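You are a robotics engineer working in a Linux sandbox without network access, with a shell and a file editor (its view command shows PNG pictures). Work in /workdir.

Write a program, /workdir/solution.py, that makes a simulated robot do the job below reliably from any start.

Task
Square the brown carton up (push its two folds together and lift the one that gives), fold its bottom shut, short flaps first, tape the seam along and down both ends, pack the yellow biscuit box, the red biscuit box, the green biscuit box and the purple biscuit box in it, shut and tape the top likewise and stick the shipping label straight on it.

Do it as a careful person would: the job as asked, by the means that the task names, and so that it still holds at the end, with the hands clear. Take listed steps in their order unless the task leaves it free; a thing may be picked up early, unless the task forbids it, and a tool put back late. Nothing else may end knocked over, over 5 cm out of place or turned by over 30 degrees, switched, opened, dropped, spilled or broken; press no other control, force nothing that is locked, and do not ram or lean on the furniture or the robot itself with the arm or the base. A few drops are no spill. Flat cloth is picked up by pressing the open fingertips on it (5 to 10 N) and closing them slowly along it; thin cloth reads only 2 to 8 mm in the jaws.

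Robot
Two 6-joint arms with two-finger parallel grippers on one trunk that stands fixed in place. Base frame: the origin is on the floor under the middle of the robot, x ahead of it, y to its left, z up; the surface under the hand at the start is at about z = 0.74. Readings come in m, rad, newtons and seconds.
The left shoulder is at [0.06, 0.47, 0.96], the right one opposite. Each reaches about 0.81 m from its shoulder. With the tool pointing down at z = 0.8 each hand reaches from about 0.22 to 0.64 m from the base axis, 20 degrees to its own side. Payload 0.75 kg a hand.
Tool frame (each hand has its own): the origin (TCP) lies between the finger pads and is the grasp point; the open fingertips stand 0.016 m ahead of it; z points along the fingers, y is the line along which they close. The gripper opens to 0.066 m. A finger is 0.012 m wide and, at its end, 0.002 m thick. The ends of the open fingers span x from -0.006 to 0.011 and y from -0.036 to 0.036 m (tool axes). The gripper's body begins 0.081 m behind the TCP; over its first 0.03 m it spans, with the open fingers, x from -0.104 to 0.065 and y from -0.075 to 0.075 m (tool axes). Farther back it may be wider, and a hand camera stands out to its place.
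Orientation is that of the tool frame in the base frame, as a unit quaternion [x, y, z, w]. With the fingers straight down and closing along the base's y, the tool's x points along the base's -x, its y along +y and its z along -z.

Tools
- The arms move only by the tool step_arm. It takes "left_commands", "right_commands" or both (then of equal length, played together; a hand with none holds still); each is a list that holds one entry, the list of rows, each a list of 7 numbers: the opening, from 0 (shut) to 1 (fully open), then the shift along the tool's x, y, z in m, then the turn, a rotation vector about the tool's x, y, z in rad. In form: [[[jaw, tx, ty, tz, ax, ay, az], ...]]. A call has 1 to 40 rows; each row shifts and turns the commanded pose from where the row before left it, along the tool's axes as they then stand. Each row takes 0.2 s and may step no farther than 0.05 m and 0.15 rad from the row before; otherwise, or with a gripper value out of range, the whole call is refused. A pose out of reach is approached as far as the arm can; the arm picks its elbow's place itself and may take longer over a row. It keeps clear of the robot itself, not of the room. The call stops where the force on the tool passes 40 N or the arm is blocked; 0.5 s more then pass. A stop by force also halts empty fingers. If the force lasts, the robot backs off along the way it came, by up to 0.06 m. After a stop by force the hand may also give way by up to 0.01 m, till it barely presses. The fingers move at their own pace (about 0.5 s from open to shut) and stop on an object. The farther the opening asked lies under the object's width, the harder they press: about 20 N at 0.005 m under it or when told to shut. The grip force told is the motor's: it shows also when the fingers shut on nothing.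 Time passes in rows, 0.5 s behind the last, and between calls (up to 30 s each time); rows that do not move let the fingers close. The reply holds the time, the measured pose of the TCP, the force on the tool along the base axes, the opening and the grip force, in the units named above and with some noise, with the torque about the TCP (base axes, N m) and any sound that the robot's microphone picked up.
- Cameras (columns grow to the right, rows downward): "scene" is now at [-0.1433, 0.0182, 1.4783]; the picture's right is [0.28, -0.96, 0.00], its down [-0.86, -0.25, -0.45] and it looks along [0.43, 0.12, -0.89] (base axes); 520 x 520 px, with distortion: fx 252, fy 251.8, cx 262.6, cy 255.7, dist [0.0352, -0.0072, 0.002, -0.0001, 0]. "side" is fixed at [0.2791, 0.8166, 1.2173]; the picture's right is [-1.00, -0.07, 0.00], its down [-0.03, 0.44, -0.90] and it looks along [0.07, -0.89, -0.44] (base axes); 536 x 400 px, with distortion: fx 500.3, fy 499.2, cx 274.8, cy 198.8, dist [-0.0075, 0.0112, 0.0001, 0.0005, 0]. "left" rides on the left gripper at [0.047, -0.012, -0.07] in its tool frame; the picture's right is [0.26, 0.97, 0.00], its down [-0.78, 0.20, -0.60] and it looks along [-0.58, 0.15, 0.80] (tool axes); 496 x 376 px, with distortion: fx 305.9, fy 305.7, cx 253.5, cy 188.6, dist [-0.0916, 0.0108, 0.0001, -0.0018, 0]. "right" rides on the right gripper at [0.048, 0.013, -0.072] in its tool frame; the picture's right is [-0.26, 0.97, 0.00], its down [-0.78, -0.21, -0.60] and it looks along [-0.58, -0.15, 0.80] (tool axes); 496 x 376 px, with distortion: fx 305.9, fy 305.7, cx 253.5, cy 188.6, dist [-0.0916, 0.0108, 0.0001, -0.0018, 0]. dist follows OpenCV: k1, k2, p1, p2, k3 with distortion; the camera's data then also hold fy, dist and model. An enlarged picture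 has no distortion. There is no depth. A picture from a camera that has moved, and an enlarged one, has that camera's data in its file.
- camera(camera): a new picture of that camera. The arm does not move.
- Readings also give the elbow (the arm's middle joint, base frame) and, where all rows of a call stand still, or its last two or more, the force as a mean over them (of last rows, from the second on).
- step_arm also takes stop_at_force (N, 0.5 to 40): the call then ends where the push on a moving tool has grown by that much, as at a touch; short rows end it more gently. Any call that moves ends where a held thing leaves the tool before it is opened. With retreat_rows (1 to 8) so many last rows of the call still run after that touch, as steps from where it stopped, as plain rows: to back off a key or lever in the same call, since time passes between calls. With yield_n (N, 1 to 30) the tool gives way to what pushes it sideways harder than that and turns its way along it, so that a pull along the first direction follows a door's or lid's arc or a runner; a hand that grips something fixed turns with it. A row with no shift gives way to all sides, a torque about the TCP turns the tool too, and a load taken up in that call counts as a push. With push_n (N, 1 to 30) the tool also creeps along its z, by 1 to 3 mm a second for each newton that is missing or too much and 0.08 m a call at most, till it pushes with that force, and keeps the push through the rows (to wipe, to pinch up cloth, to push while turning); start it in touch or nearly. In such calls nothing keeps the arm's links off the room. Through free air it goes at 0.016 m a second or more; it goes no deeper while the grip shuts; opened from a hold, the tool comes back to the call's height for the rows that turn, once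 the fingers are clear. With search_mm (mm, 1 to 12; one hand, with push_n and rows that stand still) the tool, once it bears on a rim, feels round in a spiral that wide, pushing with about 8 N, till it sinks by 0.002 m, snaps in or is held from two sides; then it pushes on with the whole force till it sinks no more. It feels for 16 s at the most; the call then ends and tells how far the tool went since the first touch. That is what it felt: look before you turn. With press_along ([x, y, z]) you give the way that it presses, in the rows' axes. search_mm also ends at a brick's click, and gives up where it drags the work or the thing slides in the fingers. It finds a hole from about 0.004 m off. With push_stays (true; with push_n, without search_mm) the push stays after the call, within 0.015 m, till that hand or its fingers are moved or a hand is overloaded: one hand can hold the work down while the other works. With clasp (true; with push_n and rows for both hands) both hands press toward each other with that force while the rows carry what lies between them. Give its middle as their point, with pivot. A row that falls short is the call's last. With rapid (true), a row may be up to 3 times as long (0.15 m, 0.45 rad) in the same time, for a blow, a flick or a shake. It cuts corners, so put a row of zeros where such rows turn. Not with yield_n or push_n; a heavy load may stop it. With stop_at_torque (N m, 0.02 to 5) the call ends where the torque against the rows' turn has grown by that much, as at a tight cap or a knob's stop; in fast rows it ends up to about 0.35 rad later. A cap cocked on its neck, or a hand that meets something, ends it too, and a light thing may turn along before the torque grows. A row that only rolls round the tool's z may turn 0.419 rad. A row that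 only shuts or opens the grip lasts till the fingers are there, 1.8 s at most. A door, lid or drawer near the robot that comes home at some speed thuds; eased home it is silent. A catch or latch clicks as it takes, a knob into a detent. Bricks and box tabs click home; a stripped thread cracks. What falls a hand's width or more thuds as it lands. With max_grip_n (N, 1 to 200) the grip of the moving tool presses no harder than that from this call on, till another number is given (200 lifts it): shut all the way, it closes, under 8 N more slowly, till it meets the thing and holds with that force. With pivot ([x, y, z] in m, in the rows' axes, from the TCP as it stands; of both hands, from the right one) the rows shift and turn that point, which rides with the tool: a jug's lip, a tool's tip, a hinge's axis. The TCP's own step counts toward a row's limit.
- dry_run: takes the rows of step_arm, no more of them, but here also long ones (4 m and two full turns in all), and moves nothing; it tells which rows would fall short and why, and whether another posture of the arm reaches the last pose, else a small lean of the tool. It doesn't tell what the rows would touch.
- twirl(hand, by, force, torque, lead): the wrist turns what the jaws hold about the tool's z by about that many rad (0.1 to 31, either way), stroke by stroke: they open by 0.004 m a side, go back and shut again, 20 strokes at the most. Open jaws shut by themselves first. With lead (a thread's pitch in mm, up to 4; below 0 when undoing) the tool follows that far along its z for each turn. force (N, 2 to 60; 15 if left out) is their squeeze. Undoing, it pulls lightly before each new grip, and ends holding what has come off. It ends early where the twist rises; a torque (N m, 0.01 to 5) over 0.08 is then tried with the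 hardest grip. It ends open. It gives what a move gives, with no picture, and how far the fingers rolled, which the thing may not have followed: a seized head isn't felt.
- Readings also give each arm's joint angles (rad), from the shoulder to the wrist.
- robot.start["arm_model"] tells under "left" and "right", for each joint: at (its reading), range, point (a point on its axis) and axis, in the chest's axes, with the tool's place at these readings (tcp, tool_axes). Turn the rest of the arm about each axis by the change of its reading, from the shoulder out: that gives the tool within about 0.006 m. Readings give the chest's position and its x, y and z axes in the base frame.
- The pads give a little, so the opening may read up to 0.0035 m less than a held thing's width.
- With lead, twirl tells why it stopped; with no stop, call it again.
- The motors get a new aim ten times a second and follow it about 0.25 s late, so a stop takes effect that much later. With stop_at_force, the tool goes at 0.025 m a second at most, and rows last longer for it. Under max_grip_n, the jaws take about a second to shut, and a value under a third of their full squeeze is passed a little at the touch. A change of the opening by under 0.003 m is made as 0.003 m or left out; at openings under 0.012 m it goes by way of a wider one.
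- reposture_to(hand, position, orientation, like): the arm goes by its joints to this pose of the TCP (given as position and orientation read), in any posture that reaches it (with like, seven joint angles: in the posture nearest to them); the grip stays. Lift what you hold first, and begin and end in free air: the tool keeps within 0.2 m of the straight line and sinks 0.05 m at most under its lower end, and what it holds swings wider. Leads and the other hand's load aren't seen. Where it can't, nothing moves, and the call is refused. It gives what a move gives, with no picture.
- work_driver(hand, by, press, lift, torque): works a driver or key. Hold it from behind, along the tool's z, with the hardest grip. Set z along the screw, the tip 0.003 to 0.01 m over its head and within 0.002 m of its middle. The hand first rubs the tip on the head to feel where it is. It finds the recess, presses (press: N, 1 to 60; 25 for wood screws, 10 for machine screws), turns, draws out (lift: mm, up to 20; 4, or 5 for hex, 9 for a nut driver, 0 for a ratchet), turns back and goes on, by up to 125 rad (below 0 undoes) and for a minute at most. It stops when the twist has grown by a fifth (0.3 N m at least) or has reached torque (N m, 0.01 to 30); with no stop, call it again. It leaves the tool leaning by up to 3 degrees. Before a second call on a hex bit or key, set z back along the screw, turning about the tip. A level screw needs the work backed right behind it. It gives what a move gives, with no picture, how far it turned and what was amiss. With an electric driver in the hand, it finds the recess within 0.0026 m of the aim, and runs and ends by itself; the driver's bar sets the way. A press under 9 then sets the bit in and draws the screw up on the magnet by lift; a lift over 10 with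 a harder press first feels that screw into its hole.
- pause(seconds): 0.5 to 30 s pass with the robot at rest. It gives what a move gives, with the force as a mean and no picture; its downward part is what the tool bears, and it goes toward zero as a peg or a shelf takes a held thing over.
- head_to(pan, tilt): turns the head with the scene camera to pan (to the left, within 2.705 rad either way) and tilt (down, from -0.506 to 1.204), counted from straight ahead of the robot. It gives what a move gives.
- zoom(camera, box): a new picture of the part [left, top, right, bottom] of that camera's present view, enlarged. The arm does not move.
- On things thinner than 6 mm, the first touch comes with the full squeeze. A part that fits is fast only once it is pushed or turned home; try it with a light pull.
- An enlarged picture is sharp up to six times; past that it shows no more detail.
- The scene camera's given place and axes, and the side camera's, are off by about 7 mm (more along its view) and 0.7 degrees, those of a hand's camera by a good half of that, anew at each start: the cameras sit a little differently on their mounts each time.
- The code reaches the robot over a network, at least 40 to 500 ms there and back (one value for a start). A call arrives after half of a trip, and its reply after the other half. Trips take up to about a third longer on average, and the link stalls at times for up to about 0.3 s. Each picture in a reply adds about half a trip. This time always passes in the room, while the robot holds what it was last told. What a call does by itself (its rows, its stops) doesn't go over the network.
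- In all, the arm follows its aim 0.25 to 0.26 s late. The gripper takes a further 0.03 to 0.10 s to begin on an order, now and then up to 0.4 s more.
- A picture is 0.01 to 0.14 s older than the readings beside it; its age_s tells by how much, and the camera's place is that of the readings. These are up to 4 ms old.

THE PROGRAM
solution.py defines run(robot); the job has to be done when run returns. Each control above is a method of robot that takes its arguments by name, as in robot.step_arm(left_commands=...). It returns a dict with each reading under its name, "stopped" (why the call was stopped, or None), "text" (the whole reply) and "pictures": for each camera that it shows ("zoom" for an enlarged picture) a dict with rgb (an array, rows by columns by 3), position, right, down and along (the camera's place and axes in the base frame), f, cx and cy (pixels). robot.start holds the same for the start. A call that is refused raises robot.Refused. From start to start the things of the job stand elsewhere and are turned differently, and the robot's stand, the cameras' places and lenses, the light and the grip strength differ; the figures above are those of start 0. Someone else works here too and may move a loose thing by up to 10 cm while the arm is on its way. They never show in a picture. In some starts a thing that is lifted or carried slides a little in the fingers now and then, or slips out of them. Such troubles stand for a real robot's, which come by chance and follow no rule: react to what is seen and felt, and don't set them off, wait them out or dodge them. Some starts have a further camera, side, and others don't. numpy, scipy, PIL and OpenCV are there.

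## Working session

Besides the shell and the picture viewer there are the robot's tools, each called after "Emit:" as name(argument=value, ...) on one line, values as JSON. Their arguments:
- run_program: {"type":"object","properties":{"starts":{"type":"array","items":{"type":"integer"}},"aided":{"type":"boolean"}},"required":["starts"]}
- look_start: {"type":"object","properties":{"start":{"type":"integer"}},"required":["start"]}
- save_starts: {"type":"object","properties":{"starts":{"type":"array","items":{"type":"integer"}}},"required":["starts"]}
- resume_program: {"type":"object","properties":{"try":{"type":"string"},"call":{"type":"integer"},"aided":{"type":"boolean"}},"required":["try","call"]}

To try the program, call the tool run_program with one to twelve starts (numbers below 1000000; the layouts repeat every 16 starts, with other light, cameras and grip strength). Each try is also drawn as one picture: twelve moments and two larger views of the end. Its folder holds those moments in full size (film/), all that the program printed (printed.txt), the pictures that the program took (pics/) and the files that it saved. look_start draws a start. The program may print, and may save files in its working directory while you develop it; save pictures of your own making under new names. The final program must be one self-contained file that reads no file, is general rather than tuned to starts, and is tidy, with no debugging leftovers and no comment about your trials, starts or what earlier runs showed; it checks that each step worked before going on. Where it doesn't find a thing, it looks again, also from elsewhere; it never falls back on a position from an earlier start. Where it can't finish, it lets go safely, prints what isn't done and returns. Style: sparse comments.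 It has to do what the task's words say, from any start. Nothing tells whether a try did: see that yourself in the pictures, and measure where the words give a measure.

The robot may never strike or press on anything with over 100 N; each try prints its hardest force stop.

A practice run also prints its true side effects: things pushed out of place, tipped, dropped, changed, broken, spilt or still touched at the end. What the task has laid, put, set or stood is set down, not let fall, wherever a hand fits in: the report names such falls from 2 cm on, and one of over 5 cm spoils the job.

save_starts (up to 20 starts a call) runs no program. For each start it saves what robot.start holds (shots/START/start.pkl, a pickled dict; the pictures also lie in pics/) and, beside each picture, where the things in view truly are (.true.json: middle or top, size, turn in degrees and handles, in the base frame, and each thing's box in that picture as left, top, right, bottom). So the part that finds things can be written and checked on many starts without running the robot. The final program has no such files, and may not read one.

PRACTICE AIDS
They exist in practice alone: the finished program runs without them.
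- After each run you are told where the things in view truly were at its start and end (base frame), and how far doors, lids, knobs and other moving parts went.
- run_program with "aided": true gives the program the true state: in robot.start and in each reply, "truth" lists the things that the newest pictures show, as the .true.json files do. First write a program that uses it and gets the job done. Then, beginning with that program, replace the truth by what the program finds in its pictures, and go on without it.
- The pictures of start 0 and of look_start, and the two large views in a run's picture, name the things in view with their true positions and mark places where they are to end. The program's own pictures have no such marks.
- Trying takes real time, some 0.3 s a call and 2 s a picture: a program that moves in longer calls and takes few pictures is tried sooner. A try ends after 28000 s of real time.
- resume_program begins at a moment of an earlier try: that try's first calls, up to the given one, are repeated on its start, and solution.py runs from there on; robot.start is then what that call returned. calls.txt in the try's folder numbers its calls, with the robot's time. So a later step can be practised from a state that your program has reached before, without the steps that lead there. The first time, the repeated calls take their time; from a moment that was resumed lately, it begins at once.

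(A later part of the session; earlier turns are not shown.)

Emit:
run_program(starts=[73,80,83,84,94,95,81,86,27,70], aided=true)

```text
start 73: the program ran to its end; ended at 1002 s after 549 calls; force stops 0; side effects: none; picture: runs/127_start73/film.png
truly, at the start (base frame, m): brown carton middle [0.333, -0.03, 0.742], turned -92.0 degrees; yellow biscuit box middle [0.448, 0.117, 0.756], turned -18.0 degrees; brown carton inside top [0.294, -0.028, 0.811], turned -92.0 degrees; red biscuit box middle [0.585, 0.002, 0.756], turned 97.0 degrees; green biscuit box middle [0.578, -0.109, 0.756], turned 19.0 degrees; purple biscuit box middle [0.591, -0.203, 0.756], turned -3.0 degrees; shipping label middle [0.541, 0.221, 0.815], turned -87.0 degrees; brown carton left wall middle [0.334, 0.003, 0.748], turned to 2.0 degrees (shut 90.0, open 0.0); brown carton left bottom flap middle [0.258, 0.006, 0.748], turned to 0.0 degrees (shut 90.0, open 0.0); brown carton left top flap middle [0.411, 0.0, 0.748], turned to 0.0 degrees (shut 90.0, open 0.0); chocolate tart middle [0.333, 0.337, 0.759], turned -90.0 degrees; brown carton front bottom flap middle [0.253, -0.027, 0.742], turned to 0.0 degrees (shut 90.0, open 0.0); cashew cookie middle [0.391, 0.337, 0.759], turned 4.0 degrees; brown carton front top flap middle [0.413, -0.033, 0.742], turned to 0.0 degrees (shut 90.0, open 0.0); cashew cookie middle [0.449, 0.337, 0.759], turned 51.0 degrees; label feeder middle [0.579, 0.223, 0.777], turned -87.0 degrees
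truly, at the end (base frame, m): brown carton middle [0.348, -0.026, 0.787], turned -91.0 degrees; yellow biscuit box middle [0.301, 0.032, 0.764], turned -174.0 degrees; brown carton inside top [0.278, -0.025, 0.748], turned -91.0 degrees; red biscuit box middle [0.646, 0.072, 0.756], turned 95.0 degrees; green biscuit box middle [0.578, -0.109, 0.756], turned 19.0 degrees; purple biscuit box middle [0.591, -0.203, 0.756], turned -3.0 degrees; shipping label middle [0.541, 0.221, 0.815], turned -87.0 degrees; cashew cookie middle [0.333, 0.453, 0.759], turned -90.0 degrees; black thumb nut middle [0.3, 0.563, 0.749], turned -90.0 degrees; tiffin handle middle [0.37, 0.595, 0.769], turned -90.0 degrees; baked pineapple tart middle [0.333, 0.395, 0.759], turned 4.0 degrees; baked pineapple tart middle [0.391, 0.453, 0.759], turned 51.0 degrees; chocolate tart middle [0.391, 0.395, 0.759], turned -43.0 degrees; chocolate tart middle [0.333, 0.337, 0.759], turned -90.0 degrees; chocolate tart middle [0.449, 0.453, 0.759], turned 4.0 degrees; cashew cookie middle [0.391, 0.337, 0.759], turned 4.0 degrees
truly, parts that move: brown carton left wall turns from 90 (shut) to 0 (open) degrees: 2 at the start, 2 to 135 on the way, 88.5 at the end; brown carton left bottom flap turns from 90 (shut) to 0 (open) degrees: 0 at the start, 0 to 142.7 on the way, 89.9 at the end; brown carton left top flap turns from 90 (shut) to 0 (open) degrees: 0 at the start, -0.6 to 1 on the way, -0.6 at the end; brown carton front bottom flap turns from 90 (shut) to 0 (open) degrees: 0 at the start, 0 to 90.4 on the way, 90.2 at the end; brown carton front top flap turns from 90 (shut) to 0 (open) degrees: 0 at the start, -74.1 to 1.2 on the way, -39.9 at the end; brown carton back bottom flap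 turns from 90 (shut) to 0 (open) degrees: 0 at the start, 0 to 90.4 on the way, 90 at the end; brown carton back wall turns from 90 (shut) to 0 (open) degrees: 178 at the start, 45 to 178 on the way, 91.5 at the end; brown carton right bottom flap turns from 90 (shut) to 0 (open) degrees: -0 at the start, -0 to 141.4 on the way, 89.9 at the end
While packing the boxes: the red box has been moved.
While packing the boxes: the hands have no room for it.
While packing the boxes: the hands have no room for it.
While packing the boxes: the hands have no room for it.
While packing the boxes: the hands have no room for it.
Stopped because the hands have no room for it. Not done: packing the boxes, folding the top, taping the top, sticking the label on.

start 80: the program ran to its end; ended at 1718 s after 853 calls; force stops 0; side effects: none; picture: runs/127_start80/film.png
truly, at the start (base frame, m): yellow biscuit box middle [0.527, 0.162, 0.756], turned 110.0 degrees; brown carton inside top [0.212, 0.024, 0.811], turned -102.0 degrees; red biscuit box middle [0.4, 0.151, 0.756], turned 57.0 degrees; green biscuit box middle [0.523, 0.033, 0.756], turned -115.0 degrees; purple biscuit box middle [0.419, -0.078, 0.756], turned 0.0 degrees; shipping label middle [0.362, 0.313, 0.815], turned -91.0 degrees; label feeder middle [0.4, 0.312, 0.777], turned -91.0 degrees; baked pineapple tart middle [0.407, 0.437, 0.759], turned -43.0 degrees; cashew cookie middle [0.349, 0.437, 0.759], turned 51.0 degrees; cashew cookie middle [0.407, 0.495, 0.759], turned -43.0 degrees; brown carton left top flap middle [0.332, 0.032, 0.748], turned to 0.0 degrees (shut 90.0, open 0.0); brown carton front top flap middle [0.33, 0.0, 0.742], turned to 0.0 degrees (shut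 90.0, open 0.0); brown carton back top flap middle [0.302, -0.133, 0.75], turned to 0.0 degrees (shut 90.0, open 0.0); chocolate tart middle [0.349, 0.495, 0.759], turned 51.0 degrees; brown carton left wall middle [0.258, 0.048, 0.748], turned to 2.0 degrees (shut 90.0, open 0.0); cashew cookie middle [0.291, 0.437, 0.759], turned 4.0 degrees
truly, at the end (base frame, m): brown carton middle [0.433, 0.007, 0.787], turned -60.0 degrees; yellow biscuit box middle [0.35, 0.04, 0.764], turned -149.0 degrees; brown carton inside top [0.373, -0.028, 0.748], turned -60.0 degrees; red biscuit box middle [0.386, -0.01, 0.76], turned -151.0 degrees; green biscuit box middle [0.422, -0.072, 0.764], turned 23.0 degrees; purple biscuit box middle [0.389, -0.018, 0.793], turned 29.0 degrees; shipping label middle [0.409, -0.005, 0.835], turned -150.0 degrees; chocolate tart middle [0.291, 0.495, 0.759], turned -43.0 degrees; baked pineapple tart middle [0.233, 0.495, 0.759], turned 4.0 degrees; baked pineapple tart middle [0.291, 0.553, 0.759], turned 51.0 degrees; cashew cookie middle [0.233, 0.553, 0.759], turned -90.0 degrees; cashew cookie middle [0.291, 0.437, 0.759], turned 4.0 degrees; chocolate tart middle [0.233, 0.437, 0.759], turned -90.0 degrees; chocolate tart middle [0.349, 0.495, 0.759], turned 51.0 degrees; chocolate tart middle [0.349, 0.553, 0.759], turned 4.0 degrees; tart board middle [0.32, 0.495, 0.744], turned -90.0 degrees
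truly, parts that move: brown carton left top flap turns from 90 (shut) to 0 (open) degrees: 0 at the start, -0.3 to 134.5 on the way, 89.9 at the end; brown carton front top flap turns from 90 (shut) to 0 (open) degrees: 0 at the start, -73.7 to 90.4 on the way, 90.2 at the end; brown carton back top flap turns from 90 (shut) to 0 (open) degrees: 0 at the start, 0 to 90.4 on the way, 90.2 at the end; brown carton left wall turns from 90 (shut) to 0 (open) degrees: 2 at the start, 2 to 135 on the way, 90.8 at the end; brown carton back wall turns from 90 (shut) to 0 (open) degrees: 178 at the start, 45 to 178 on the way, 89.2 at the end; brown carton left bottom flap turns from 90 (shut) to 0 (open) degrees: 0 at the start, -1.2 to 142 on the way, 89.7 at the end; brown carton front bottom flap turns from 90 (shut) to 0 (open) degrees: 0 at the start, -0.9 to 90.5 on the way, 89.9 at the end; brown carton back bottom flap turns from 90 (shut) to 0 (open) degrees: 0 at the start, 0 to 90.5 on the way, 90 at the end
While packing the boxes: the red box has been moved.
Done.

start 83: the program ran to its end; ended at 1655 s after 881 calls; force stops 0; side effects: none; picture: runs/127_start83/film.png
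truly, at the start (base frame, m): brown carton middle [0.33, 0.002, 0.742], turned -90.0 degrees; yellow biscuit box middle [0.529, 0.051, 0.756], turned -179.0 degrees; brown carton inside top [0.29, 0.002, 0.811], turned -90.0 degrees; red biscuit box middle [0.515, -0.021, 0.756], turned -1.0 degrees; green biscuit box middle [0.515, -0.105, 0.756], turned 1.0 degrees; purple biscuit box middle [0.541, -0.204, 0.756], turned 139.0 degrees; shipping label middle [0.433, 0.2, 0.815], turned -90.0 degrees; brown carton left wall middle [0.33, 0.035, 0.748], turned to 2.0 degrees (shut 90.0, open 0.0); brown carton back wall middle [0.33, -0.132, 0.75], turned to 178.0 degrees (shut 90.0, open 0.0); brown carton left top flap middle [0.406, 0.035, 0.748], turned to 0.0 degrees (shut 90.0, open 0.0); brown carton back bottom flap middle [0.25, -0.132, 0.75], turned to 0.0 degrees (shut 90.0, open 0.0); brown carton left bottom flap middle [0.254, 0.035, 0.748], turned to 0.0 degrees (shut 90.0, open 0.0); label feeder middle [0.471, 0.2, 0.777], turned -90.0 degrees; brown carton back top flap middle [0.41, -0.132, 0.75], turned to 0.0 degrees (shut 90.0, open 0.0); brown carton front top flap middle [0.41, 0.002, 0.742], turned to 0.0 degrees (shut 90.0, open 0.0); brown carton front bottom flap middle [0.25, 0.002, 0.742], turned to 0.0 degrees (shut 90.0, open 0.0)
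truly, at the end (base frame, m): brown carton middle [0.429, 0.004, 0.787], turned -61.0 degrees; yellow biscuit box middle [0.348, 0.043, 0.764], turned -150.0 degrees; brown carton inside top [0.368, -0.029, 0.748], turned -61.0 degrees; red biscuit box middle [0.377, -0.015, 0.76], turned 29.0 degrees; green biscuit box middle [0.413, -0.073, 0.764], turned 23.0 degrees; purple biscuit box middle [0.387, -0.021, 0.793], turned 28.0 degrees; shipping label middle [0.335, -0.044, 0.835], turned -151.0 degrees; cashew cookie middle [0.283, 0.453, 0.759], turned -90.0 degrees; tiffin handle middle [0.32, 0.595, 0.769], turned -90.0 degrees; baked pineapple tart middle [0.341, 0.453, 0.759], turned 51.0 degrees; black thumb nut middle [0.25, 0.563, 0.749], turned -90.0 degrees; baked pineapple tart middle [0.283, 0.395, 0.759], turned 4.0 degrees; chocolate tart middle [0.341, 0.395, 0.759], turned -43.0 degrees; chocolate tart middle [0.399, 0.453, 0.759], turned 4.0 degrees; chocolate tart middle [0.283, 0.337, 0.759], turned -90.0 degrees; chocolate tart middle [0.399, 0.395, 0.759], turned 51.0 degrees
truly, parts that move: brown carton left wall turns from 90 (shut) to 0 (open) degrees: 2 at the start, 2 to 135 on the way, 90.2 at the end; brown carton back wall turns from 90 (shut) to 0 (open) degrees: 178 at the start, 45 to 178 on the way, 89.8 at the end; brown carton left top flap turns from 90 (shut) to 0 (open) degrees: 0 at the start, -2.1 to 134.6 on the way, 90 at the end; brown carton back bottom flap turns from 90 (shut) to 0 (open) degrees: 0 at the start, 0 to 90.4 on the way, 90 at the end; brown carton left bottom flap turns from 90 (shut) to 0 (open) degrees: 0 at the start, -0.6 to 141.8 on the way, 89.7 at the end; brown carton back top flap turns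 from 90 (shut) to 0 (open) degrees: 0 at the start, -0.2 to 90.4 on the way, 90.3 at the end; brown carton front top flap turns from 90 (shut) to 0 (open) degrees: 0 at the start, -75.1 to 90.4 on the way, 90.1 at the end; brown carton front bottom flap turns from 90 (shut) to 0 (open) degrees: 0 at the start, -0.6 to 90.4 on the way, 90 at the end
While packing the boxes: the red box has been moved.
While taping the top: the left arm did not get to [0.27 0.5  1.06].
Done.

start 84: the program ran to its end; ended at 1470 s after 774 calls; force stops 0; side effects: none; picture: runs/127_start84/film.png
truly, at the start (base frame, m): brown carton middle [0.38, -0.048, 0.742], turned -90.0 degrees; yellow biscuit box middle [0.381, 0.138, 0.756], turned 106.0 degrees; brown carton inside top [0.34, -0.048, 0.811], turned -90.0 degrees; red biscuit box middle [0.577, -0.03, 0.756], turned 4.0 degrees; green biscuit box middle [0.578, -0.138, 0.756], turned 176.0 degrees; purple biscuit box middle [0.565, -0.239, 0.756], turned -2.0 degrees; shipping label middle [0.483, 0.15, 0.815], turned -90.0 degrees; brown carton back bottom flap middle [0.3, -0.182, 0.75], turned to 0.0 degrees (shut 90.0, open 0.0); brown carton back wall middle [0.38, -0.182, 0.75], turned to 178.0 degrees (shut 90.0, open 0.0); brown carton right bottom flap middle [0.304, -0.215, 0.744], turned to -0.0 degrees (shut 90.0, open 0.0); brown carton right wall middle [0.38, -0.215, 0.744], turned to 2.0 degrees (shut 90.0, open 0.0); brown carton front bottom flap middle [0.3, -0.048, 0.742], turned to 0.0 degrees (shut 90.0, open 0.0); brown carton left bottom flap middle [0.304, -0.015, 0.748], turned to 0.0 degrees (shut 90.0, open 0.0); brown carton back top flap middle [0.46, -0.183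, 0.75], turned to 0.0 degrees (shut 90.0, open 0.0); brown carton left wall middle [0.38, -0.015, 0.748], turned to 2.0 degrees (shut 90.0, open 0.0); brown carton right top flap middle [0.456, -0.215, 0.744], turned to -0.0 degrees (shut 90.0, open 0.0)
truly, at the end (base frame, m): brown carton middle [0.436, 0.0, 0.787], turned -63.0 degrees; yellow biscuit box middle [0.361, 0.039, 0.764], turned -157.0 degrees; brown carton inside top [0.374, -0.032, 0.748], turned -63.0 degrees; red biscuit box middle [0.387, -0.021, 0.76], turned 19.0 degrees; green biscuit box middle [0.421, -0.077, 0.764], turned -158.0 degrees; purple biscuit box middle [0.39, -0.029, 0.793], turned 25.0 degrees; shipping label middle [0.346, -0.046, 0.835], turned -153.0 degrees; tiffin handle middle [0.37, 0.545, 0.769], turned -90.0 degrees; black thumb nut middle [0.3, 0.513, 0.749], turned -90.0 degrees; cashew cookie middle [0.333, 0.403, 0.759], turned -90.0 degrees; baked pineapple tart middle [0.391, 0.403, 0.759], turned 51.0 degrees; baked pineapple tart middle [0.333, 0.345, 0.759], turned 4.0 degrees; chocolate tart middle [0.391, 0.345, 0.759], turned -43.0 degrees; chocolate tart middle [0.449, 0.403, 0.759], turned 4.0 degrees; red tape gun middle [0.426, -0.377, 0.769], turned -6.0 degrees; chocolate tart middle [0.333, 0.287, 0.759], turned -90.0 degrees
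truly, parts that move: brown carton back bottom flap turns from 90 (shut) to 0 (open) degrees: 0 at the start, -0.3 to 90.5 on the way, 90 at the end; brown carton back wall turns from 90 (shut) to 0 (open) degrees: 178 at the start, 45 to 178 on the way, 89.7 at the end; brown carton right bottom flap turns from 90 (shut) to 0 (open) degrees: -0 at the start, -0.7 to 142.1 on the way, 89.7 at the end; brown carton right wall turns from 90 (shut) to 0 (open) degrees: 2 at the start, 2 to 135 on the way, 90.3 at the end; brown carton front bottom flap turns from 90 (shut) to 0 (open) degrees: 0 at the start, -0.2 to 90.5 on the way, 90 at the end; brown carton left bottom flap turns from 90 (shut) to 0 (open) degrees: 0 at the start, -0.3 to 141.7 on the way, 89.7 at the end; brown carton back top flap turns from 90 (shut) to 0 (open) degrees: 0 at the start, 0 to 90.4 on the way, 90.3 at the end; brown carton left wall turns from 90 (shut) to 0 (open) degrees: 2 at the start, 2 to 135 on the way, 90.3 at the end
Done.

start 94: the program ran to its end; ended at 1684 s after 919 calls; force stops 0; side effects: none; picture: runs/127_start94/film.png
truly, at the start (base frame, m): yellow biscuit box middle [0.601, 0.156, 0.756], turned -3.0 degrees; brown carton inside top [0.312, 0.117, 0.811], turned -85.0 degrees; red biscuit box middle [0.565, 0.079, 0.756], turned -1.0 degrees; green biscuit box middle [0.576, -0.008, 0.756], turned 27.0 degrees; purple biscuit box middle [0.583, -0.091, 0.756], turned -177.0 degrees; shipping label middle [0.535, 0.295, 0.815], turned -99.0 degrees; label feeder middle [0.572, 0.29, 0.777], turned -99.0 degrees; brown carton left top flap middle [0.424, 0.161, 0.748], turned to 0.0 degrees (shut 90.0, open 0.0); brown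 carton back wall middle [0.364, -0.013, 0.75], turned to 178.0 degrees (shut 90.0, open 0.0); brown carton right wall middle [0.367, -0.046, 0.744], turned to 2.0 degrees (shut 90.0, open 0.0); cashew cookie middle [0.449, 0.437, 0.759], turned 51.0 degrees; brown carton back bottom flap middle [0.284, -0.021, 0.75], turned to 0.0 degrees (shut 90.0, open 0.0); brown carton right bottom flap middle [0.291, -0.053, 0.744], turned to -0.0 degrees (shut 90.0, open 0.0); cashew cookie middle [0.391, 0.437, 0.759], turned 4.0 degrees; brown carton left wall middle [0.349, 0.153, 0.748], turned to 2.0 degrees (shut 90.0, open 0.0); baked pineapple tart middle [0.507, 0.437, 0.759], turned -43.0 degrees
truly, at the end (base frame, m): brown carton middle [0.428, 0.005, 0.787], turned -60.0 degrees; yellow biscuit box middle [0.353, 0.038, 0.764], turned 31.0 degrees; brown carton inside top [0.368, -0.03, 0.748], turned -60.0 degrees; red biscuit box middle [0.384, -0.013, 0.76], turned 30.0 degrees; green biscuit box middle [0.414, -0.073, 0.764], turned 23.0 degrees; purple biscuit box middle [0.388, -0.018, 0.793], turned -150.0 degrees; shipping label middle [0.34, -0.045, 0.835], turned -150.0 degrees; baked pineapple tart middle [0.333, 0.495, 0.759], turned 4.0 degrees; cashew cookie middle [0.333, 0.553, 0.759], turned -90.0 degrees; chocolate tart middle [0.333, 0.437, 0.759], turned -90.0 degrees; chocolate tart middle [0.391, 0.495, 0.759], turned -43.0 degrees; baked pineapple tart middle [0.391, 0.553, 0.759], turned 51.0 degrees; cashew cookie middle [0.391, 0.437, 0.759], turned 4.0 degrees; tart board middle [0.42, 0.495, 0.744], turned -90.0 degrees; black thumb nut middle [0.3, 0.663, 0.749], turned -90.0 degrees; chocolate tart middle [0.449, 0.495, 0.759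], turned 51.0 degrees
truly, parts that move: brown carton left top flap turns from 90 (shut) to 0 (open) degrees: 0 at the start, -1.1 to 134.5 on the way, 90 at the end; brown carton back wall turns from 90 (shut) to 0 (open) degrees: 178 at the start, 45 to 178 on the way, 89.7 at the end; brown carton right wall turns from 90 (shut) to 0 (open) degrees: 2 at the start, 2 to 135 on the way, 90.3 at the end; brown carton back bottom flap turns from 90 (shut) to 0 (open) degrees: 0 at the start, -0.3 to 90.4 on the way, 90 at the end; brown carton right bottom flap turns from 90 (shut) to 0 (open) degrees: -0 at the start, -1.1 to 141.6 on the way, 89.7 at the end; brown carton left wall turns from 90 (shut) to 0 (open) degrees: 2 at the start, 2 to 135 on the way, 90.3 at the end; brown carton front top flap turns from 90 (shut) to 0 (open) degrees: 0 at the start, -74.9 to 90.4 on the way, 89.9 at the end; brown carton back top flap turns from 90 (shut) to 0 (open) degrees: 0 at the start, -0.7 to 90.4 on the way, 90.3 at the end
While squaring the carton: the carton did not stay open.
Done.

start 95: the program ran to its end; ended at 1801 s after 823 calls; force stops 0; side effects: none; picture: runs/127_start95/film.png
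truly, at the start (base frame, m): brown carton middle [0.287, 0.097, 0.742], turned -64.0 degrees; yellow biscuit box middle [0.284, 0.282, 0.756], turned -77.0 degrees; brown carton inside top [0.251, 0.08, 0.811], turned -64.0 degrees; red biscuit box middle [0.523, 0.06, 0.756], turned 114.0 degrees; green biscuit box middle [0.538, -0.086, 0.756], turned 123.0 degrees; purple biscuit box middle [0.477, 0.183, 0.756], turned 13.0 degrees; shipping label middle [0.493, 0.319, 0.815], turned -92.0 degrees; brown carton back wall middle [0.345, -0.024, 0.75], turned to 178.0 degrees (shut 90.0, open 0.0); brown carton back top flap middle [0.417, 0.01, 0.75], turned to 0.0 degrees (shut 90.0, open 0.0); brown carton back bottom flap middle [0.273, -0.059, 0.75], turned to 0.0 degrees (shut 90.0, open 0.0); brown carton front top flap middle [0.359, 0.132, 0.742], turned to 0.0 degrees (shut 90.0, open 0.0); brown carton front bottom flap middle [0.215, 0.063, 0.742], turned to 0.0 degrees (shut 90.0, open 0.0); brown carton left wall middle [0.273, 0.127, 0.748], turned to 2.0 degrees (shut 90.0, open 0.0); red tape gun middle [0.375, -0.229, 0.769], turned 1.0 degrees; brown carton left top flap middle [0.341, 0.16, 0.748], turned to 0.0 degrees (shut 90.0, open 0.0); brown carton left bottom flap middle [0.204, 0.094, 0.748], turned to 0.0 degrees (shut 90.0, open 0.0)
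truly, at the end (base frame, m): brown carton middle [0.431, 0.006, 0.787], turned -61.0 degrees; yellow biscuit box middle [0.355, 0.039, 0.764], turned -150.0 degrees; brown carton inside top [0.371, -0.028, 0.748], turned -61.0 degrees; red biscuit box middle [0.385, -0.011, 0.76], turned -152.0 degrees; green biscuit box middle [0.421, -0.072, 0.764], turned 26.0 degrees; purple biscuit box middle [0.386, -0.018, 0.793], turned 27.0 degrees; shipping label middle [0.342, -0.041, 0.835], turned -150.0 degrees; baked pineapple tart middle [0.283, 0.495, 0.759], turned 4.0 degrees; cashew cookie middle [0.283, 0.553, 0.759], turned -90.0 degrees; chocolate tart middle [0.283, 0.437, 0.759], turned -90.0 degrees; chocolate tart middle [0.341, 0.495, 0.759], turned -43.0 degrees; baked pineapple tart middle [0.341, 0.553, 0.759], turned 51.0 degrees; cashew cookie middle [0.341, 0.437, 0.759], turned 4.0 degrees; chocolate tart middle [0.399, 0.495, 0.759], turned 51.0 degrees; tart board middle [0.37, 0.495, 0.744], turned -90.0 degrees; chocolate tart middle [0.399, 0.553, 0.759], turned 4.0 degrees
truly, parts that move: brown carton back wall turns from 90 (shut) to 0 (open) degrees: 178 at the start, 45 to 178 on the way, 89.5 at the end; brown carton back top flap turns from 90 (shut) to 0 (open) degrees: 0 at the start, 0 to 90.4 on the way, 90.3 at the end; brown carton back bottom flap turns from 90 (shut) to 0 (open) degrees: 0 at the start, -0.8 to 90.4 on the way, 90 at the end; brown carton front top flap turns from 90 (shut) to 0 (open) degrees: 0 at the start, -74.8 to 90.4 on the way, 90 at the end; brown carton front bottom flap turns from 90 (shut) to 0 (open) degrees: 0 at the start, -0.2 to 90.5 on the way, 90 at the end; brown carton left wall turns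 from 90 (shut) to 0 (open) degrees: 2 at the start, 2 to 135 on the way, 90.5 at the end; brown carton left top flap turns from 90 (shut) to 0 (open) degrees: 0 at the start, -0.5 to 134.5 on the way, 90 at the end; brown carton left bottom flap turns from 90 (shut) to 0 (open) degrees: 0 at the start, -1.1 to 142.2 on the way, 89.7 at the end
While squaring the carton: the yellow box has been moved.
Done.

start 81: the program ran to its end; ended at 1322 s after 714 calls; force stops 2, the hardest at 45 N; side effects: none; picture: runs/127_start81/film.png
truly, at the start (base frame, m): brown carton middle [0.295, -0.024, 0.742], turned -98.0 degrees; yellow biscuit box middle [0.493, 0.064, 0.756], turned -78.0 degrees; brown carton inside top [0.256, -0.019, 0.811], turned -98.0 degrees; red biscuit box middle [0.543, -0.03, 0.756], turned 8.0 degrees; green biscuit box middle [0.464, -0.177, 0.756], turned -4.0 degrees; purple biscuit box middle [0.567, -0.171, 0.756], turned 99.0 degrees; shipping label middle [0.4, 0.187, 0.815], turned -91.0 degrees; red tape gun middle [0.401, -0.329, 0.769], turned -2.0 degrees; brown carton right top flap middle [0.348, -0.2, 0.744], turned to -0.0 degrees (shut 90.0, open 0.0); brown carton back top flap middle [0.357, -0.169, 0.75], turned to 0.0 degrees (shut 90.0, open 0.0); brown carton right wall middle [0.273, -0.19, 0.744], turned to 2.0 degrees (shut 90.0, open 0.0); brown carton back wall middle [0.277, -0.158, 0.75], turned to 178.0 degrees (shut 90.0, open 0.0); brown carton right bottom flap middle [0.198, -0.18, 0.744], turned to -0.0 degrees (shut 90.0, open 0.0); brown carton back bottom flap middle [0.198, -0.147, 0.75], turned to 0.0 degrees (shut 90.0, open 0.0); brown carton front top flap middle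 [0.375, -0.035, 0.742], turned to 0.0 degrees (shut 90.0, open 0.0); brown carton left bottom flap middle [0.224, 0.018, 0.748], turned to 0.0 degrees (shut 90.0, open 0.0)
truly, at the end (base frame, m): brown carton middle [0.35, -0.075, 0.787], turned -89.0 degrees; yellow biscuit box middle [0.523, 0.044, 0.756], turned 2.0 degrees; brown carton inside top [0.281, -0.076, 0.748], turned -89.0 degrees; red biscuit box middle [0.543, -0.03, 0.756], turned 8.0 degrees; green biscuit box middle [0.51, -0.235, 0.756], turned -30.0 degrees; purple biscuit box middle [0.567, -0.171, 0.756], turned 99.0 degrees; shipping label middle [0.357, 0.137, 0.74], turned 180.0 degrees; cashew cookie middle [0.283, 0.453, 0.759], turned -90.0 degrees; tiffin handle middle [0.32, 0.595, 0.769], turned -90.0 degrees; baked pineapple tart middle [0.341, 0.453, 0.759], turned 51.0 degrees; black thumb nut middle [0.25, 0.563, 0.749], turned -90.0 degrees; baked pineapple tart middle [0.283, 0.395, 0.759], turned 4.0 degrees; chocolate tart middle [0.341, 0.395, 0.759], turned -43.0 degrees; chocolate tart middle [0.399, 0.453, 0.759], turned 4.0 degrees; chocolate tart middle [0.283, 0.337, 0.759], turned -90.0 degrees; chocolate tart middle [0.399, 0.395, 0.759], turned 51.0 degrees
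truly, parts that move: brown carton right top flap turns from 90 (shut) to 0 (open) degrees: -0 at the start, -0.4 to 0.6 on the way, 0 at the end; brown carton back top flap turns from 90 (shut) to 0 (open) degrees: 0 at the start, -0.1 to 1.3 on the way, 1.3 at the end; brown carton right wall turns from 90 (shut) to 0 (open) degrees: 2 at the start, 2 to 135 on the way, 90.2 at the end; brown carton back wall turns from 90 (shut) to 0 (open) degrees: 178 at the start, 45 to 178 on the way, 89.8 at the end; brown carton right bottom flap turns from 90 (shut) to 0 (open) degrees: -0 at the start, -1.5 to 141.7 on the way, 89.9 at the end; brown carton back bottom flap turns from 90 (shut) to 0 (open) degrees: 0 at the start, -0.5 to 90.5 on the way, 90 at the end; brown carton front top flap turns from 90 (shut) to 0 (open) degrees: 0 at the start, -74 to 1.2 on the way, -39.4 at the end; brown carton left bottom flap turns from 90 (shut) to 0 (open) degrees: 0 at the start, -0.6 to 141.9 on the way, 89.9 at the end
While packing the boxes: the yellow box has been moved.
While packing the boxes: stopped in row 2 (left hand): the force on the tool passed its limit at 44 N (the readings are from after the stop); the commanded pose is now the measured one.
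While packing the boxes: stopped in row 6 (left hand): the force on the tool passed its limit at 45 N (the readings are from after the stop); the commanded pose is now the measured one.
While packing the boxes: the hands have no room for it.
While packing the boxes: the hands have no room for it.
Stopped because the hands have no room for it. Not done: packing the boxes, folding the top, taping the top, sticking the label on.

start 86: the program ran to its end; ended at 1638 s after 813 calls; force stops 0; side effects: none; picture: runs/127_start86/film.png
truly, at the start (base frame, m): yellow biscuit box middle [0.523, 0.175, 0.756], turned 85.0 degrees; brown carton inside top [0.331, -0.008, 0.811], turned -114.0 degrees; red biscuit box middle [0.538, 0.074, 0.756], turned -81.0 degrees; green biscuit box middle [0.541, -0.07, 0.756], turned -31.0 degrees; purple biscuit box middle [0.534, -0.194, 0.756], turned -35.0 degrees; shipping label middle [0.345, 0.192, 0.815], turned -82.0 degrees; label feeder middle [0.382, 0.197, 0.777], turned -82.0 degrees; brown carton back top flap middle [0.386, -0.179, 0.75], turned to 0.0 degrees (shut 90.0, open 0.0); brown carton back wall middle [0.313, -0.147, 0.75], turned to 178.0 degrees (shut 90.0, open 0.0); red tape gun middle [0.389, -0.336, 0.769], turned -1.0 degrees; brown carton left bottom flap middle [0.31, 0.037, 0.748], turned to 0.0 degrees (shut 90.0, open 0.0); brown carton back bottom flap middle [0.239, -0.115, 0.75], turned to 0.0 degrees (shut 90.0, open 0.0); brown carton front top flap middle [0.44, -0.056, 0.742], turned to 0.0 degrees (shut 90.0, open 0.0); brown carton right bottom flap middle [0.23, -0.146, 0.744], turned to -0.0 degrees (shut 90.0, open 0.0); brown carton left wall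 middle [0.38, 0.006, 0.748], turned to 2.0 degrees (shut 90.0, open 0.0); brown carton front bottom flap middle [0.294, 0.009, 0.742], turned to 0.0 degrees (shut 90.0, open 0.0)
truly, at the end (base frame, m): brown carton middle [0.429, 0.002, 0.787], turned -63.0 degrees; yellow biscuit box middle [0.356, 0.045, 0.764], turned -155.0 degrees; brown carton inside top [0.367, -0.03, 0.748], turned -63.0 degrees; red biscuit box middle [0.383, -0.012, 0.76], turned 27.0 degrees; green biscuit box middle [0.413, -0.071, 0.764], turned 21.0 degrees; purple biscuit box middle [0.384, -0.023, 0.793], turned -154.0 degrees; shipping label middle [0.398, -0.009, 0.835], turned -154.0 degrees; cashew cookie middle [0.283, 0.453, 0.759], turned -90.0 degrees; tiffin handle middle [0.32, 0.595, 0.769], turned -90.0 degrees; baked pineapple tart middle [0.341, 0.453, 0.759], turned 51.0 degrees; black thumb nut middle [0.25, 0.563, 0.749], turned -90.0 degrees; baked pineapple tart middle [0.283, 0.395, 0.759], turned 4.0 degrees; chocolate tart middle [0.341, 0.395, 0.759], turned -43.0 degrees; chocolate tart middle [0.399, 0.453, 0.759], turned 4.0 degrees; chocolate tart middle [0.283, 0.337, 0.759], turned -90.0 degrees; chocolate tart middle [0.399, 0.395, 0.759], turned 51.0 degrees
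truly, parts that move: brown carton back top flap turns from 90 (shut) to 0 (open) degrees: 0 at the start, 0 to 90.4 on the way, 90.1 at the end; brown carton back wall turns from 90 (shut) to 0 (open) degrees: 178 at the start, 45 to 178 on the way, 89.8 at the end; brown carton left bottom flap turns from 90 (shut) to 0 (open) degrees: 0 at the start, -0.5 to 141.6 on the way, 89.7 at the end; brown carton back bottom flap turns from 90 (shut) to 0 (open) degrees: 0 at the start, -0.3 to 90.5 on the way, 90 at the end; brown carton front top flap turns from 90 (shut) to 0 (open) degrees: 0 at the start, -74.2 to 90.4 on the way, 90.2 at the end; brown carton right bottom flap turns from 90 (shut) to 0 (open) degrees: -0 at the start, -0 to 141.7 on the way, 89.7 at the end; brown carton left wall turns from 90 (shut) to 0 (open) degrees: 2 at the start, 2 to 135 on the way, 90.2 at the end; brown carton front bottom flap turns from 90 (shut) to 0 (open) degrees: 0 at the start, -1.3 to 90.5 on the way, 90 at the end
While packing the boxes: the yellow box is not in the left hand.
Done.

start 27: the program ran to its end; ended at 1683 s after 815 calls; force stops 0; side effects: none; picture: runs/127_start27/film.png
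truly, at the start (base frame, m): brown carton middle [0.316, -0.116, 0.742], turned -103.0 degrees; yellow biscuit box middle [0.323, 0.062, 0.756], turned -27.0 degrees; brown carton inside top [0.278, -0.107, 0.811], turned -103.0 degrees; red biscuit box middle [0.526, -0.102, 0.756], turned -23.0 degrees; green biscuit box middle [0.531, -0.201, 0.756], turned -23.0 degrees; purple biscuit box middle [0.451, -0.306, 0.756], turned 47.0 degrees; shipping label middle [0.483, 0.1, 0.815], turned -83.0 degrees; label feeder middle [0.521, 0.105, 0.777], turned -83.0 degrees; cashew cookie middle [0.341, 0.237, 0.759], turned 4.0 degrees; cashew cookie middle [0.399, 0.237, 0.759], turned 51.0 degrees; chocolate tart middle [0.283, 0.237, 0.759], turned -90.0 degrees; brown carton left wall middle [0.324, -0.084, 0.748], turned to 2.0 degrees (shut 90.0, open 0.0); brown carton left bottom flap middle [0.249, -0.067, 0.748], turned to 0.0 degrees (shut 90.0, open 0.0); brown carton back top flap middle [0.363, -0.266, 0.75], turned to 0.0 degrees (shut 90.0, open 0.0); brown carton left top flap middle [0.398, -0.102, 0.748], turned to 0.0 degrees (shut 90.0, open 0.0); baked pineapple tart middle [0.457, 0.237, 0.759], turned -43.0 degrees
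truly, at the end (base frame, m): brown carton middle [0.434, 0.002, 0.787], turned -63.0 degrees; yellow biscuit box middle [0.357, 0.04, 0.764], turned -148.0 degrees; brown carton inside top [0.372, -0.029, 0.748], turned -63.0 degrees; red biscuit box middle [0.386, -0.02, 0.76], turned 23.0 degrees; green biscuit box middle [0.415, -0.082, 0.764], turned -159.0 degrees; purple biscuit box middle [0.384, -0.022, 0.793], turned 27.0 degrees; shipping label middle [0.399, -0.012, 0.835], turned -154.0 degrees; tiffin handle middle [0.32, 0.495, 0.769], turned -90.0 degrees; black thumb nut middle [0.25, 0.463, 0.749], turned -90.0 degrees; red tape gun middle [0.349, -0.442, 0.769], turned -17.0 degrees; cashew cookie middle [0.283, 0.353, 0.759], turned -90.0 degrees; baked pineapple tart middle [0.341, 0.353, 0.759], turned 51.0 degrees; yellow tiffin tier middle [0.295, 0.65, 0.755], turned 0.0 degrees; tiffin carrier base middle [0.44, 0.5, 0.803], turned -90.0 degrees; chocolate tart middle [0.399, 0.353, 0.759], turned 4.0 degrees; baked pineapple tart middle [0.283, 0.295, 0.759], turned 4.0 degrees
truly, parts that move: brown carton left wall turns from 90 (shut) to 0 (open) degrees: 2 at the start, 2 to 135 on the way, 90.6 at the end; brown carton left bottom flap turns from 90 (shut) to 0 (open) degrees: 0 at the start, -2.1 to 141.6 on the way, 89.7 at the end; brown carton back top flap turns from 90 (shut) to 0 (open) degrees: 0 at the start, -0.2 to 90.4 on the way, 90.1 at the end; brown carton left top flap turns from 90 (shut) to 0 (open) degrees: 0 at the start, -0.7 to 134.7 on the way, 89.8 at the end; brown carton back wall turns from 90 (shut) to 0 (open) degrees: 178 at the start, 45 to 178 on the way, 89.4 at the end; brown carton front top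 flap turns from 90 (shut) to 0 (open) degrees: 0 at the start, -75.3 to 90.4 on the way, 90.2 at the end; brown carton back bottom flap turns from 90 (shut) to 0 (open) degrees: 0 at the start, -0.1 to 90.6 on the way, 90 at the end; brown carton front bottom flap turns from 90 (shut) to 0 (open) degrees: 0 at the start, -0.5 to 90.6 on the way, 90 at the end
While packing the boxes: the red box has been moved.
Done.

start 70: the program ran to its end; ended at 1844 s after 950 calls; force stops 0; side effects: none; picture: runs/127_start70/film.png
truly, at the start (base frame, m): brown carton middle [0.367, -0.024, 0.742], turned -114.0 degrees; yellow biscuit box middle [0.523, 0.175, 0.756], turned 85.0 degrees; brown carton inside top [0.331, -0.008, 0.811], turned -114.0 degrees; red biscuit box middle [0.538, 0.074, 0.756], turned -81.0 degrees; green biscuit box middle [0.541, -0.07, 0.756], turned -31.0 degrees; purple biscuit box middle [0.534, -0.194, 0.756], turned -35.0 degrees; shipping label middle [0.345, 0.192, 0.815], turned -82.0 degrees; label feeder middle [0.382, 0.197, 0.777], turned -82.0 degrees; cashew cookie middle [0.399, 0.337, 0.759], turned 51.0 degrees; baked pineapple tart middle [0.457, 0.337, 0.759], turned -43.0 degrees; cashew cookie middle [0.341, 0.337, 0.759], turned 4.0 degrees; brown carton back wall middle [0.313, -0.147, 0.75], turned to 178.0 degrees (shut 90.0, open 0.0); brown carton back top flap middle [0.386, -0.179, 0.75], turned to 0.0 degrees (shut 90.0, open 0.0); chocolate tart middle [0.283, 0.337, 0.759], turned -90.0 degrees; brown carton back bottom flap middle [0.239, -0.115, 0.75], turned to 0.0 degrees (shut 90.0, open 0.0); chocolate tart middle [0.399, 0.395, 0.759], turned 51.0 degrees
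truly, at the end (base frame, m): brown carton middle [0.43, 0.003, 0.787], turned -61.0 degrees; yellow biscuit box middle [0.354, 0.04, 0.764], turned 30.0 degrees; brown carton inside top [0.37, -0.031, 0.748], turned -61.0 degrees; red biscuit box middle [0.382, -0.014, 0.76], turned 29.0 degrees; green biscuit box middle [0.416, -0.081, 0.764], turned 25.0 degrees; purple biscuit box middle [0.384, -0.022, 0.793], turned 29.0 degrees; shipping label middle [0.399, -0.011, 0.835], turned -152.0 degrees; cashew cookie middle [0.283, 0.453, 0.759], turned -90.0 degrees; tiffin handle middle [0.32, 0.595, 0.769], turned -90.0 degrees; baked pineapple tart middle [0.341, 0.453, 0.759], turned 51.0 degrees; black thumb nut middle [0.25, 0.563, 0.749], turned -90.0 degrees; baked pineapple tart middle [0.283, 0.395, 0.759], turned 4.0 degrees; chocolate tart middle [0.341, 0.395, 0.759], turned -43.0 degrees; chocolate tart middle [0.399, 0.453, 0.759], turned 4.0 degrees; chocolate tart middle [0.283, 0.337, 0.759], turned -90.0 degrees; chocolate tart middle [0.399, 0.395, 0.759], turned 51.0 degrees
truly, parts that move: brown carton back wall turns from 90 (shut) to 0 (open) degrees: 178 at the start, 45 to 178 on the way, 89.8 at the end; brown carton back top flap turns from 90 (shut) to 0 (open) degrees: 0 at the start, -1.2 to 90.5 on the way, 90.1 at the end; brown carton back bottom flap turns from 90 (shut) to 0 (open) degrees: 0 at the start, 0 to 90.4 on the way, 90 at the end; brown carton right bottom flap turns from 90 (shut) to 0 (open) degrees: -0 at the start, -0.1 to 141.6 on the way, 89.7 at the end; brown carton front top flap turns from 90 (shut) to 0 (open) degrees: 0 at the start, -73.7 to 90.5 on the way, 90.1 at the end; brown carton left wall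 turns from 90 (shut) to 0 (open) degrees: 2 at the start, 2 to 135 on the way, 90.2 at the end; brown carton left bottom flap turns from 90 (shut) to 0 (open) degrees: 0 at the start, -1 to 141.9 on the way, 89.7 at the end; brown carton front bottom flap turns from 90 (shut) to 0 (open) degrees: 0 at the start, -1.1 to 90.4 on the way, 90 at the end
While packing the boxes: the purple box has been moved.
While taping the top: the tape gun is jammed in the fingers.
Done.
```

```bash
cd /workdir; awk '/## step 8/{p=1} p' runs/127_start81/log.txt | cut -c1-210 | head -60; ls runs/127_start81/*.jpg | tail -22 | xargs -n1 basename | tr '\n' ' '
```

```text
## step 8 packing the boxes try 0 call 483 t=922 real=905
  484 see carton [0.285 -0.0114 1.55 90.1 -46.2 -0.175 -1.49 1.45] 0.84 ?
  485 contents [0, 0, 0, 0]
  packing yellow left [-0.17 0 -0.98]
  497 see near yellow [-0.00697 -0.00276 -1.42] 0.08 
!! TROUBLE 497 the yellow box has been moved ['pack', 'fetch', 'pick', 'between_fingers']
## step 8 packing the boxes try 1 call 507 t=953 real=923
  508 see carton [0.285 -0.0114 1.57 90 -46.3 -0.207 -1.48 1.46] 0.85 ?
  509 contents [0, 0, 0, 0]
  510 see yellow [0.494 0.0643 102 0] 0.00 err [45 45] 3
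  512 see yellow [0.284 -0.352 0 0] 0.00 err [-165 -371] 81
  512 see yellow [0.284 -0.352 0 0] 0.00 err [-165 -371] 81
  rated rehearse -0.16 [(0.280 -0.080 0)]
!! 529 step_arm stopped in row 2 (left hand): the force on the tool passed its limit at 44 N (the readings are from  
!! TROUBLE 529 stopped in row 2 (left hand): the force on the tool passed its limit at 44 N (the readings are from after the  ['pack', 'shift', 'slide', 'settle']
## step 8 packing the boxes try 2 call 539 t=1019 real=969
  540 see carton [0.285 -0.0113 1.55 90 -46.6 -0.198 -1.48 1.47] 0.85 ?
  541 contents [0, 0, 0, 0]
  542 see yellow [0.449 0.0181 98.7 0] 0.00 err [0 -1] -0
  544 see yellow [0.284 -0.352 0 0] 0.00 err [-165 -371] 81
  544 see yellow [0.284 -0.352 0 0] 0.00 err [-165 -371] 81
  rated rehearse -0.16 [(0.280 -0.080 0)]
!! 557 step_arm stopped in row 6 (left hand): the force on the tool passed its limit at 45 N (the readings are from  
!! TROUBLE 557 stopped in row 6 (left hand): the force on the tool passed its limit at 45 N (the readings are from after the  ['pack', 'shift', 'slide']
?? 566 ["left hand out of reach, approached as far as the arm can: row 14 (row 14: the arm can't take that pose from this posture; short by 0.023 m and 0.105 rad)"]
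?? 568 ["right hand out of reach, approached as far as the arm can: row 15 (row 15: the arm can't take that pose from this posture; short by 0.018 m and 0.087 rad)"]
## step 8 packing the boxes try 3 call 569 t=1091 real=1023
  570 see carton [0.285 -0.0113 1.56 90.1 -46.7 -0.171 -1.59 1.39] 0.85 ?
  571 contents [0, 0, 0, 0]
  572 see yellow [0.45 0.0187 99.6 0] 0.00 err [1 -0] 1
  574 see yellow [0.284 -0.352 0 0] 0.00 err [-165 -371] 81
  574 see yellow [0.284 -0.352 0 0] 0.00 err [-165 -371] 81
  rated rehearse -0.16 [(0.280 -0.080 0)]
?? 597 ["right hand out of reach, approached as far as the arm can: row 18 (row 18: the arm can't take that pose from this posture; short by 0.011 m and 0.07 rad)"]
  599 see carton [0.282 -0.0765 0.938 90.2 -46.9 0.469 -1.58 0.83] 0.84 ?
  600 see carton [0.282 -0.0767 0.952 90.2 -47.1 0.529 -1.57 0.801] 0.84 ?
  601 contents [0, 0, 0, 0]
  604 see green [0.511 -0.235 -29.5 0] 0.59 err [1 -0] 0
  aside yellow left (0.470 0.020 60)
  614 see near yellow [0.000145 -0.000403 0.226] 0.94 
  625 see carton [0.282 -0.0767 0.978 90.2 -47.2 0.539 -1.69 1.02] 0.85 ?
  626 contents [0, 0, 0, 0]
  629 see green [0.511 -0.235 -29.6 0] 0.59 err [1 -0] 0
  aside yellow left (0.520 0.040 0)
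  639 see near yellow [-4.19e-05 -0.000157 0.111] 0.94 
  652 see carton [0.282 -0.0767 0.982 90.2 -47.3 0.557 -1.61 0.872] 0.87 ?
  653 contents [0, 0, 0, 0]
  656 see green [0.511 -0.235 -29.5 0] 0.59 err [1 -0] 0
  packing yellow left [0.31 0 -0.95]
  665 see near yellow [0.000814 -0.000195 -0.0114] 0.98 
  rated put_in -0.60 None
!! TROUBLE 669 the hands have no room for it ['pack', 'fetch', 'stow', 'choose']
## step 8 packing the boxes try 4 call 683 t=1282 real=1170
  684 see carton [0.282 -0.0767 0.978 90.2 -47.2 0.539 -1.63 0.9] 0.87 ?
  685 contents [0, 0, 0, 0]
  688 see green [0.511 -0.235 -29.6 0] 0.59 err [1 -0] 0
  packing yellow left [0.31 0 -0.95]
  697 see near yellow [0.00102 0.000184 0.0805] 0.97 
  rated put_in -0.60 None
!! TROUBLE 700 the hands have no room for it ['pack', 'fetch', 'stow', 'choose']
v0630_purple.jpg v0631_yellow.jpg v0634_confirm_yellow.jpg v0639_near_yellow.jpg v0651_yellow.jpg v0652_carton.jpg v0654_yellow.jpg v0655_red.jpg v0656_green.jpg v0657_purple.jpg v0660_confirm_yellow.jpg v0665_near_yellow.jpg v0670_trouble.jpg v0684_carton.jpg v0686_yellow.jpg v0687_red.jpg v0688_green.jpg v0689_purple.jpg v0692_confirm_yellow.jpg v0697_near_yellow.jpg v0701_trouble.jpg v0714_end.jpg 
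```

```bash
cd /workdir && sed -n 605,682p src/job.py; sed -n 70,96p src/job.py; grep -n "^PACKING\|^FETCHING" -A3 src/job.py
```

```text
        self.note("rolled")
        self.both(clasp, (1, 0.02, spare), speed=0.05, push=squeeze(C, 0))
        self.both(clasp, (1, 0.04, 0.08))

    def pick(self, name, hand, grip):
        rig, box = self.rig, self.rig.room[name]
        way = descent(box.T @ grip)
        self.rig.park(OTHER[hand])
        rig.go(hand, jaw=1.0)
        rig.enter(hand, way)
        self.sight.confirm(name, 0.012)
        rig.place(**{hand: way[1]}, speed=0.1)
        box = self.sight.between_fingers(hand, box)
        way = descent(box.T @ grip)
        del rig.room[name], self.sight.seen[name]
        rig.go(hand, way[1:], speed=0.05, rest=1)
        rig.go(hand, jaw=0, rest=1)
        self.note(f"gripped {name}")
        rig.check_grip(hand, f"{name} box", 2 * box.half[1] - 0.006, 2 * box.half[1] + 0.004)
        rig.load[hand], self.taken_at = [Block(hold(grip), 2 * box.half, name)], box.T @ inv(hold(grip))
        rig.go(hand, way[::-1], speed=0.1)

    def put_down(self, hand, T):
        """Set the held box down with the hand at T."""
        rig, (box,) = self.rig, self.rig.load[hand]
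        way = descent(shifted(T, 0.002 * Z))
        rig.enter(hand, way)
        rig.settle(hand, within=0.002)
        rig.check_grip(hand, f"{box.colour} box", 0.025, 0.055)
        rig.go(hand, way, speed=0.08, rest=1)
        rig.go(hand, jaw=1.0, rest=1)
        rig.load[hand] = []
        rig.go(hand, way[::-1], speed=0.1)

    def draw_box(self, name, way, hand, along, lean, spin):
        """Press the shut fingertips on a box and draw it over the table."""
        rig, box = self.rig, self.rig.room[name]
        R = leaning(lean * np.sign(SHOULDER[hand][1]), lean) @ turn(Z, spin)
        T = tip_at(at(box.T, [along, 0, box.half[2]]), R)
        rig.park(OTHER[hand])
        rig.go(hand, jaw=0)
        rig.enter(hand, [shifted(T, d) for d in (0.08 * Z, 0 * Z, way, way + 0.04 * Z)])
        del rig.room[name]
        rig.place(**{hand: shifted(T, 0.008 * Z)}, speed=0.08, within=0.002)
        rig.feel(hand)
        rig.go(hand, push=-6 * Z, rest=1)
        rig.go(hand, shifted(rig.goal(hand), way), speed=0.04, rest=1)
        self.lift_off(hand)
        rig.room[name] = Block(shifted(box.T, way), 2 * box.half, name)
        self.sight.last[name][:2] += way[:2]
        rig.park(hand)

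    def put_in(self, hand, C, ys, floor, lean):
        """Lower the held box at the first of ys, slide it through the others and let go."""
        rig, (box,) = self.rig, self.rig.load[hand]

        def held(y, up=0.0):
            R = C[:3, :3] @ turn(Z, 60 * y) @ turn(X, 400 * y) @ leaning(0, lean)
            P = box.points() @ R.T
            middle = at(C, [0.017, y, 0]) - (R @ box.T[:3, 3] @ C[:3, 0]) * C[:3, 0] - TIP * (R[:, 2] @ C[:3, 1]) * C[:3, 1]
            return frame(R, [*middle[:2], TABLE + floor + 0.003 + up - P[:, 2].min()])

        def shaft(y):
            inner = np.clip(y, -0.03, 0.03)
            return [held(inner, 0.18 - floor), held(inner, 0.06), held(y, 0.02), held(y)]

        way = shaft(ys[0]) + [held(y) for y in ys[1:]]
        rig.enter(hand, way)
        rig.settle(hand, within=0.002)
        rig.check_grip(hand, f"{box.colour} box", 0.025, 0.055)
        if floor > 0.02:
            rig.place(**{hand: way[:3]}, speed=0.08)
        rig.go(hand, way[2 * (floor > 0.02):], speed=0.08, rest=1)
        self.note("down")
        rig.go(hand, jaw=(2 * box.half[1] + 0.0107) / 0.066, rest=1)
        rig.load[hand] = []
        rig.go(hand, shaft(ys[-1])[::-1], speed=0.1)

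def dabber(L, x, z):
    return L @ tip_at([x, 0, z], upright(aim([-cos(60), 0, -sin(60)], Y)))


def hold(grip):
    """A box in the tool's frame once it has lined up with the pads."""
    B = inv(grip)
    return frame(aim(B[:3, 2] * [1, 0, 1], np.sign(B[1, 1]) * Y), B[:3, 3] * [1, 0, 1])


def descent(T):
    """The way down to a box, from higher up if it lies on another."""
    return [shifted(T, 0.07 * Z - 0.02 * T[:3, 2] if T[2, 3] < TABLE + 0.06 else 0.14 * Z), shifted(T, 0.025 * Z), T]


def has_room(hand, T, others, spare=0.012):
    return (max(map(slack, postures(hand, T)), default=-1) > 0.04 and gap(hand_points(T, 1), others) > 0.004
            and gap(at(T, BODY), others) > spare and best_posture(hand, descent(T))[0] > 0.04)


def grips(box, others, ways, spare=0.012):
    """The hands that can take a box, each with its pose in the box's frame, best first."""
    hands = sorted(HANDS, key=lambda h: np.linalg.norm(box.T[:3, 3] - SHOULDER[h]))
    for tilt, side, yaw, offset, end in ways:
        depth = 0.0135 + 0.0002 * abs(side)
        grip = frame(turn(Z, end)) @ tip_at([offset, 0, box.half[2] - depth], turn(Z, yaw) @ turn(X, side) @ leaning(0, tilt))
        yield from ((hand, grip) for hand in hands if has_room(hand, box.T @ grip, others, spare))
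11:PACKING = ranked(lambda tilt, side, yaw, offset, end: abs(tilt - 18) + 1.2 * abs(side) + 1.2 * abs(yaw) - 600 * offset,
12-                 (18, 10, 25), (0, -8, 8, -15, 15), (0, -10, 10), (0.018, 0.011), (0, 180))
13:FETCHING = ranked(lambda tilt, side, yaw, offset, end: 0.3 * abs(tilt - 15) + 1.2 * abs(side) + 1.2 * abs(yaw) + 300 * abs(offset),
14-                  (15, 0, 25, 35), (0, -10, 10, -20, 20), (0, -12, 12), (0, -0.02, 0.02), (0, 180))
15-
16-
```

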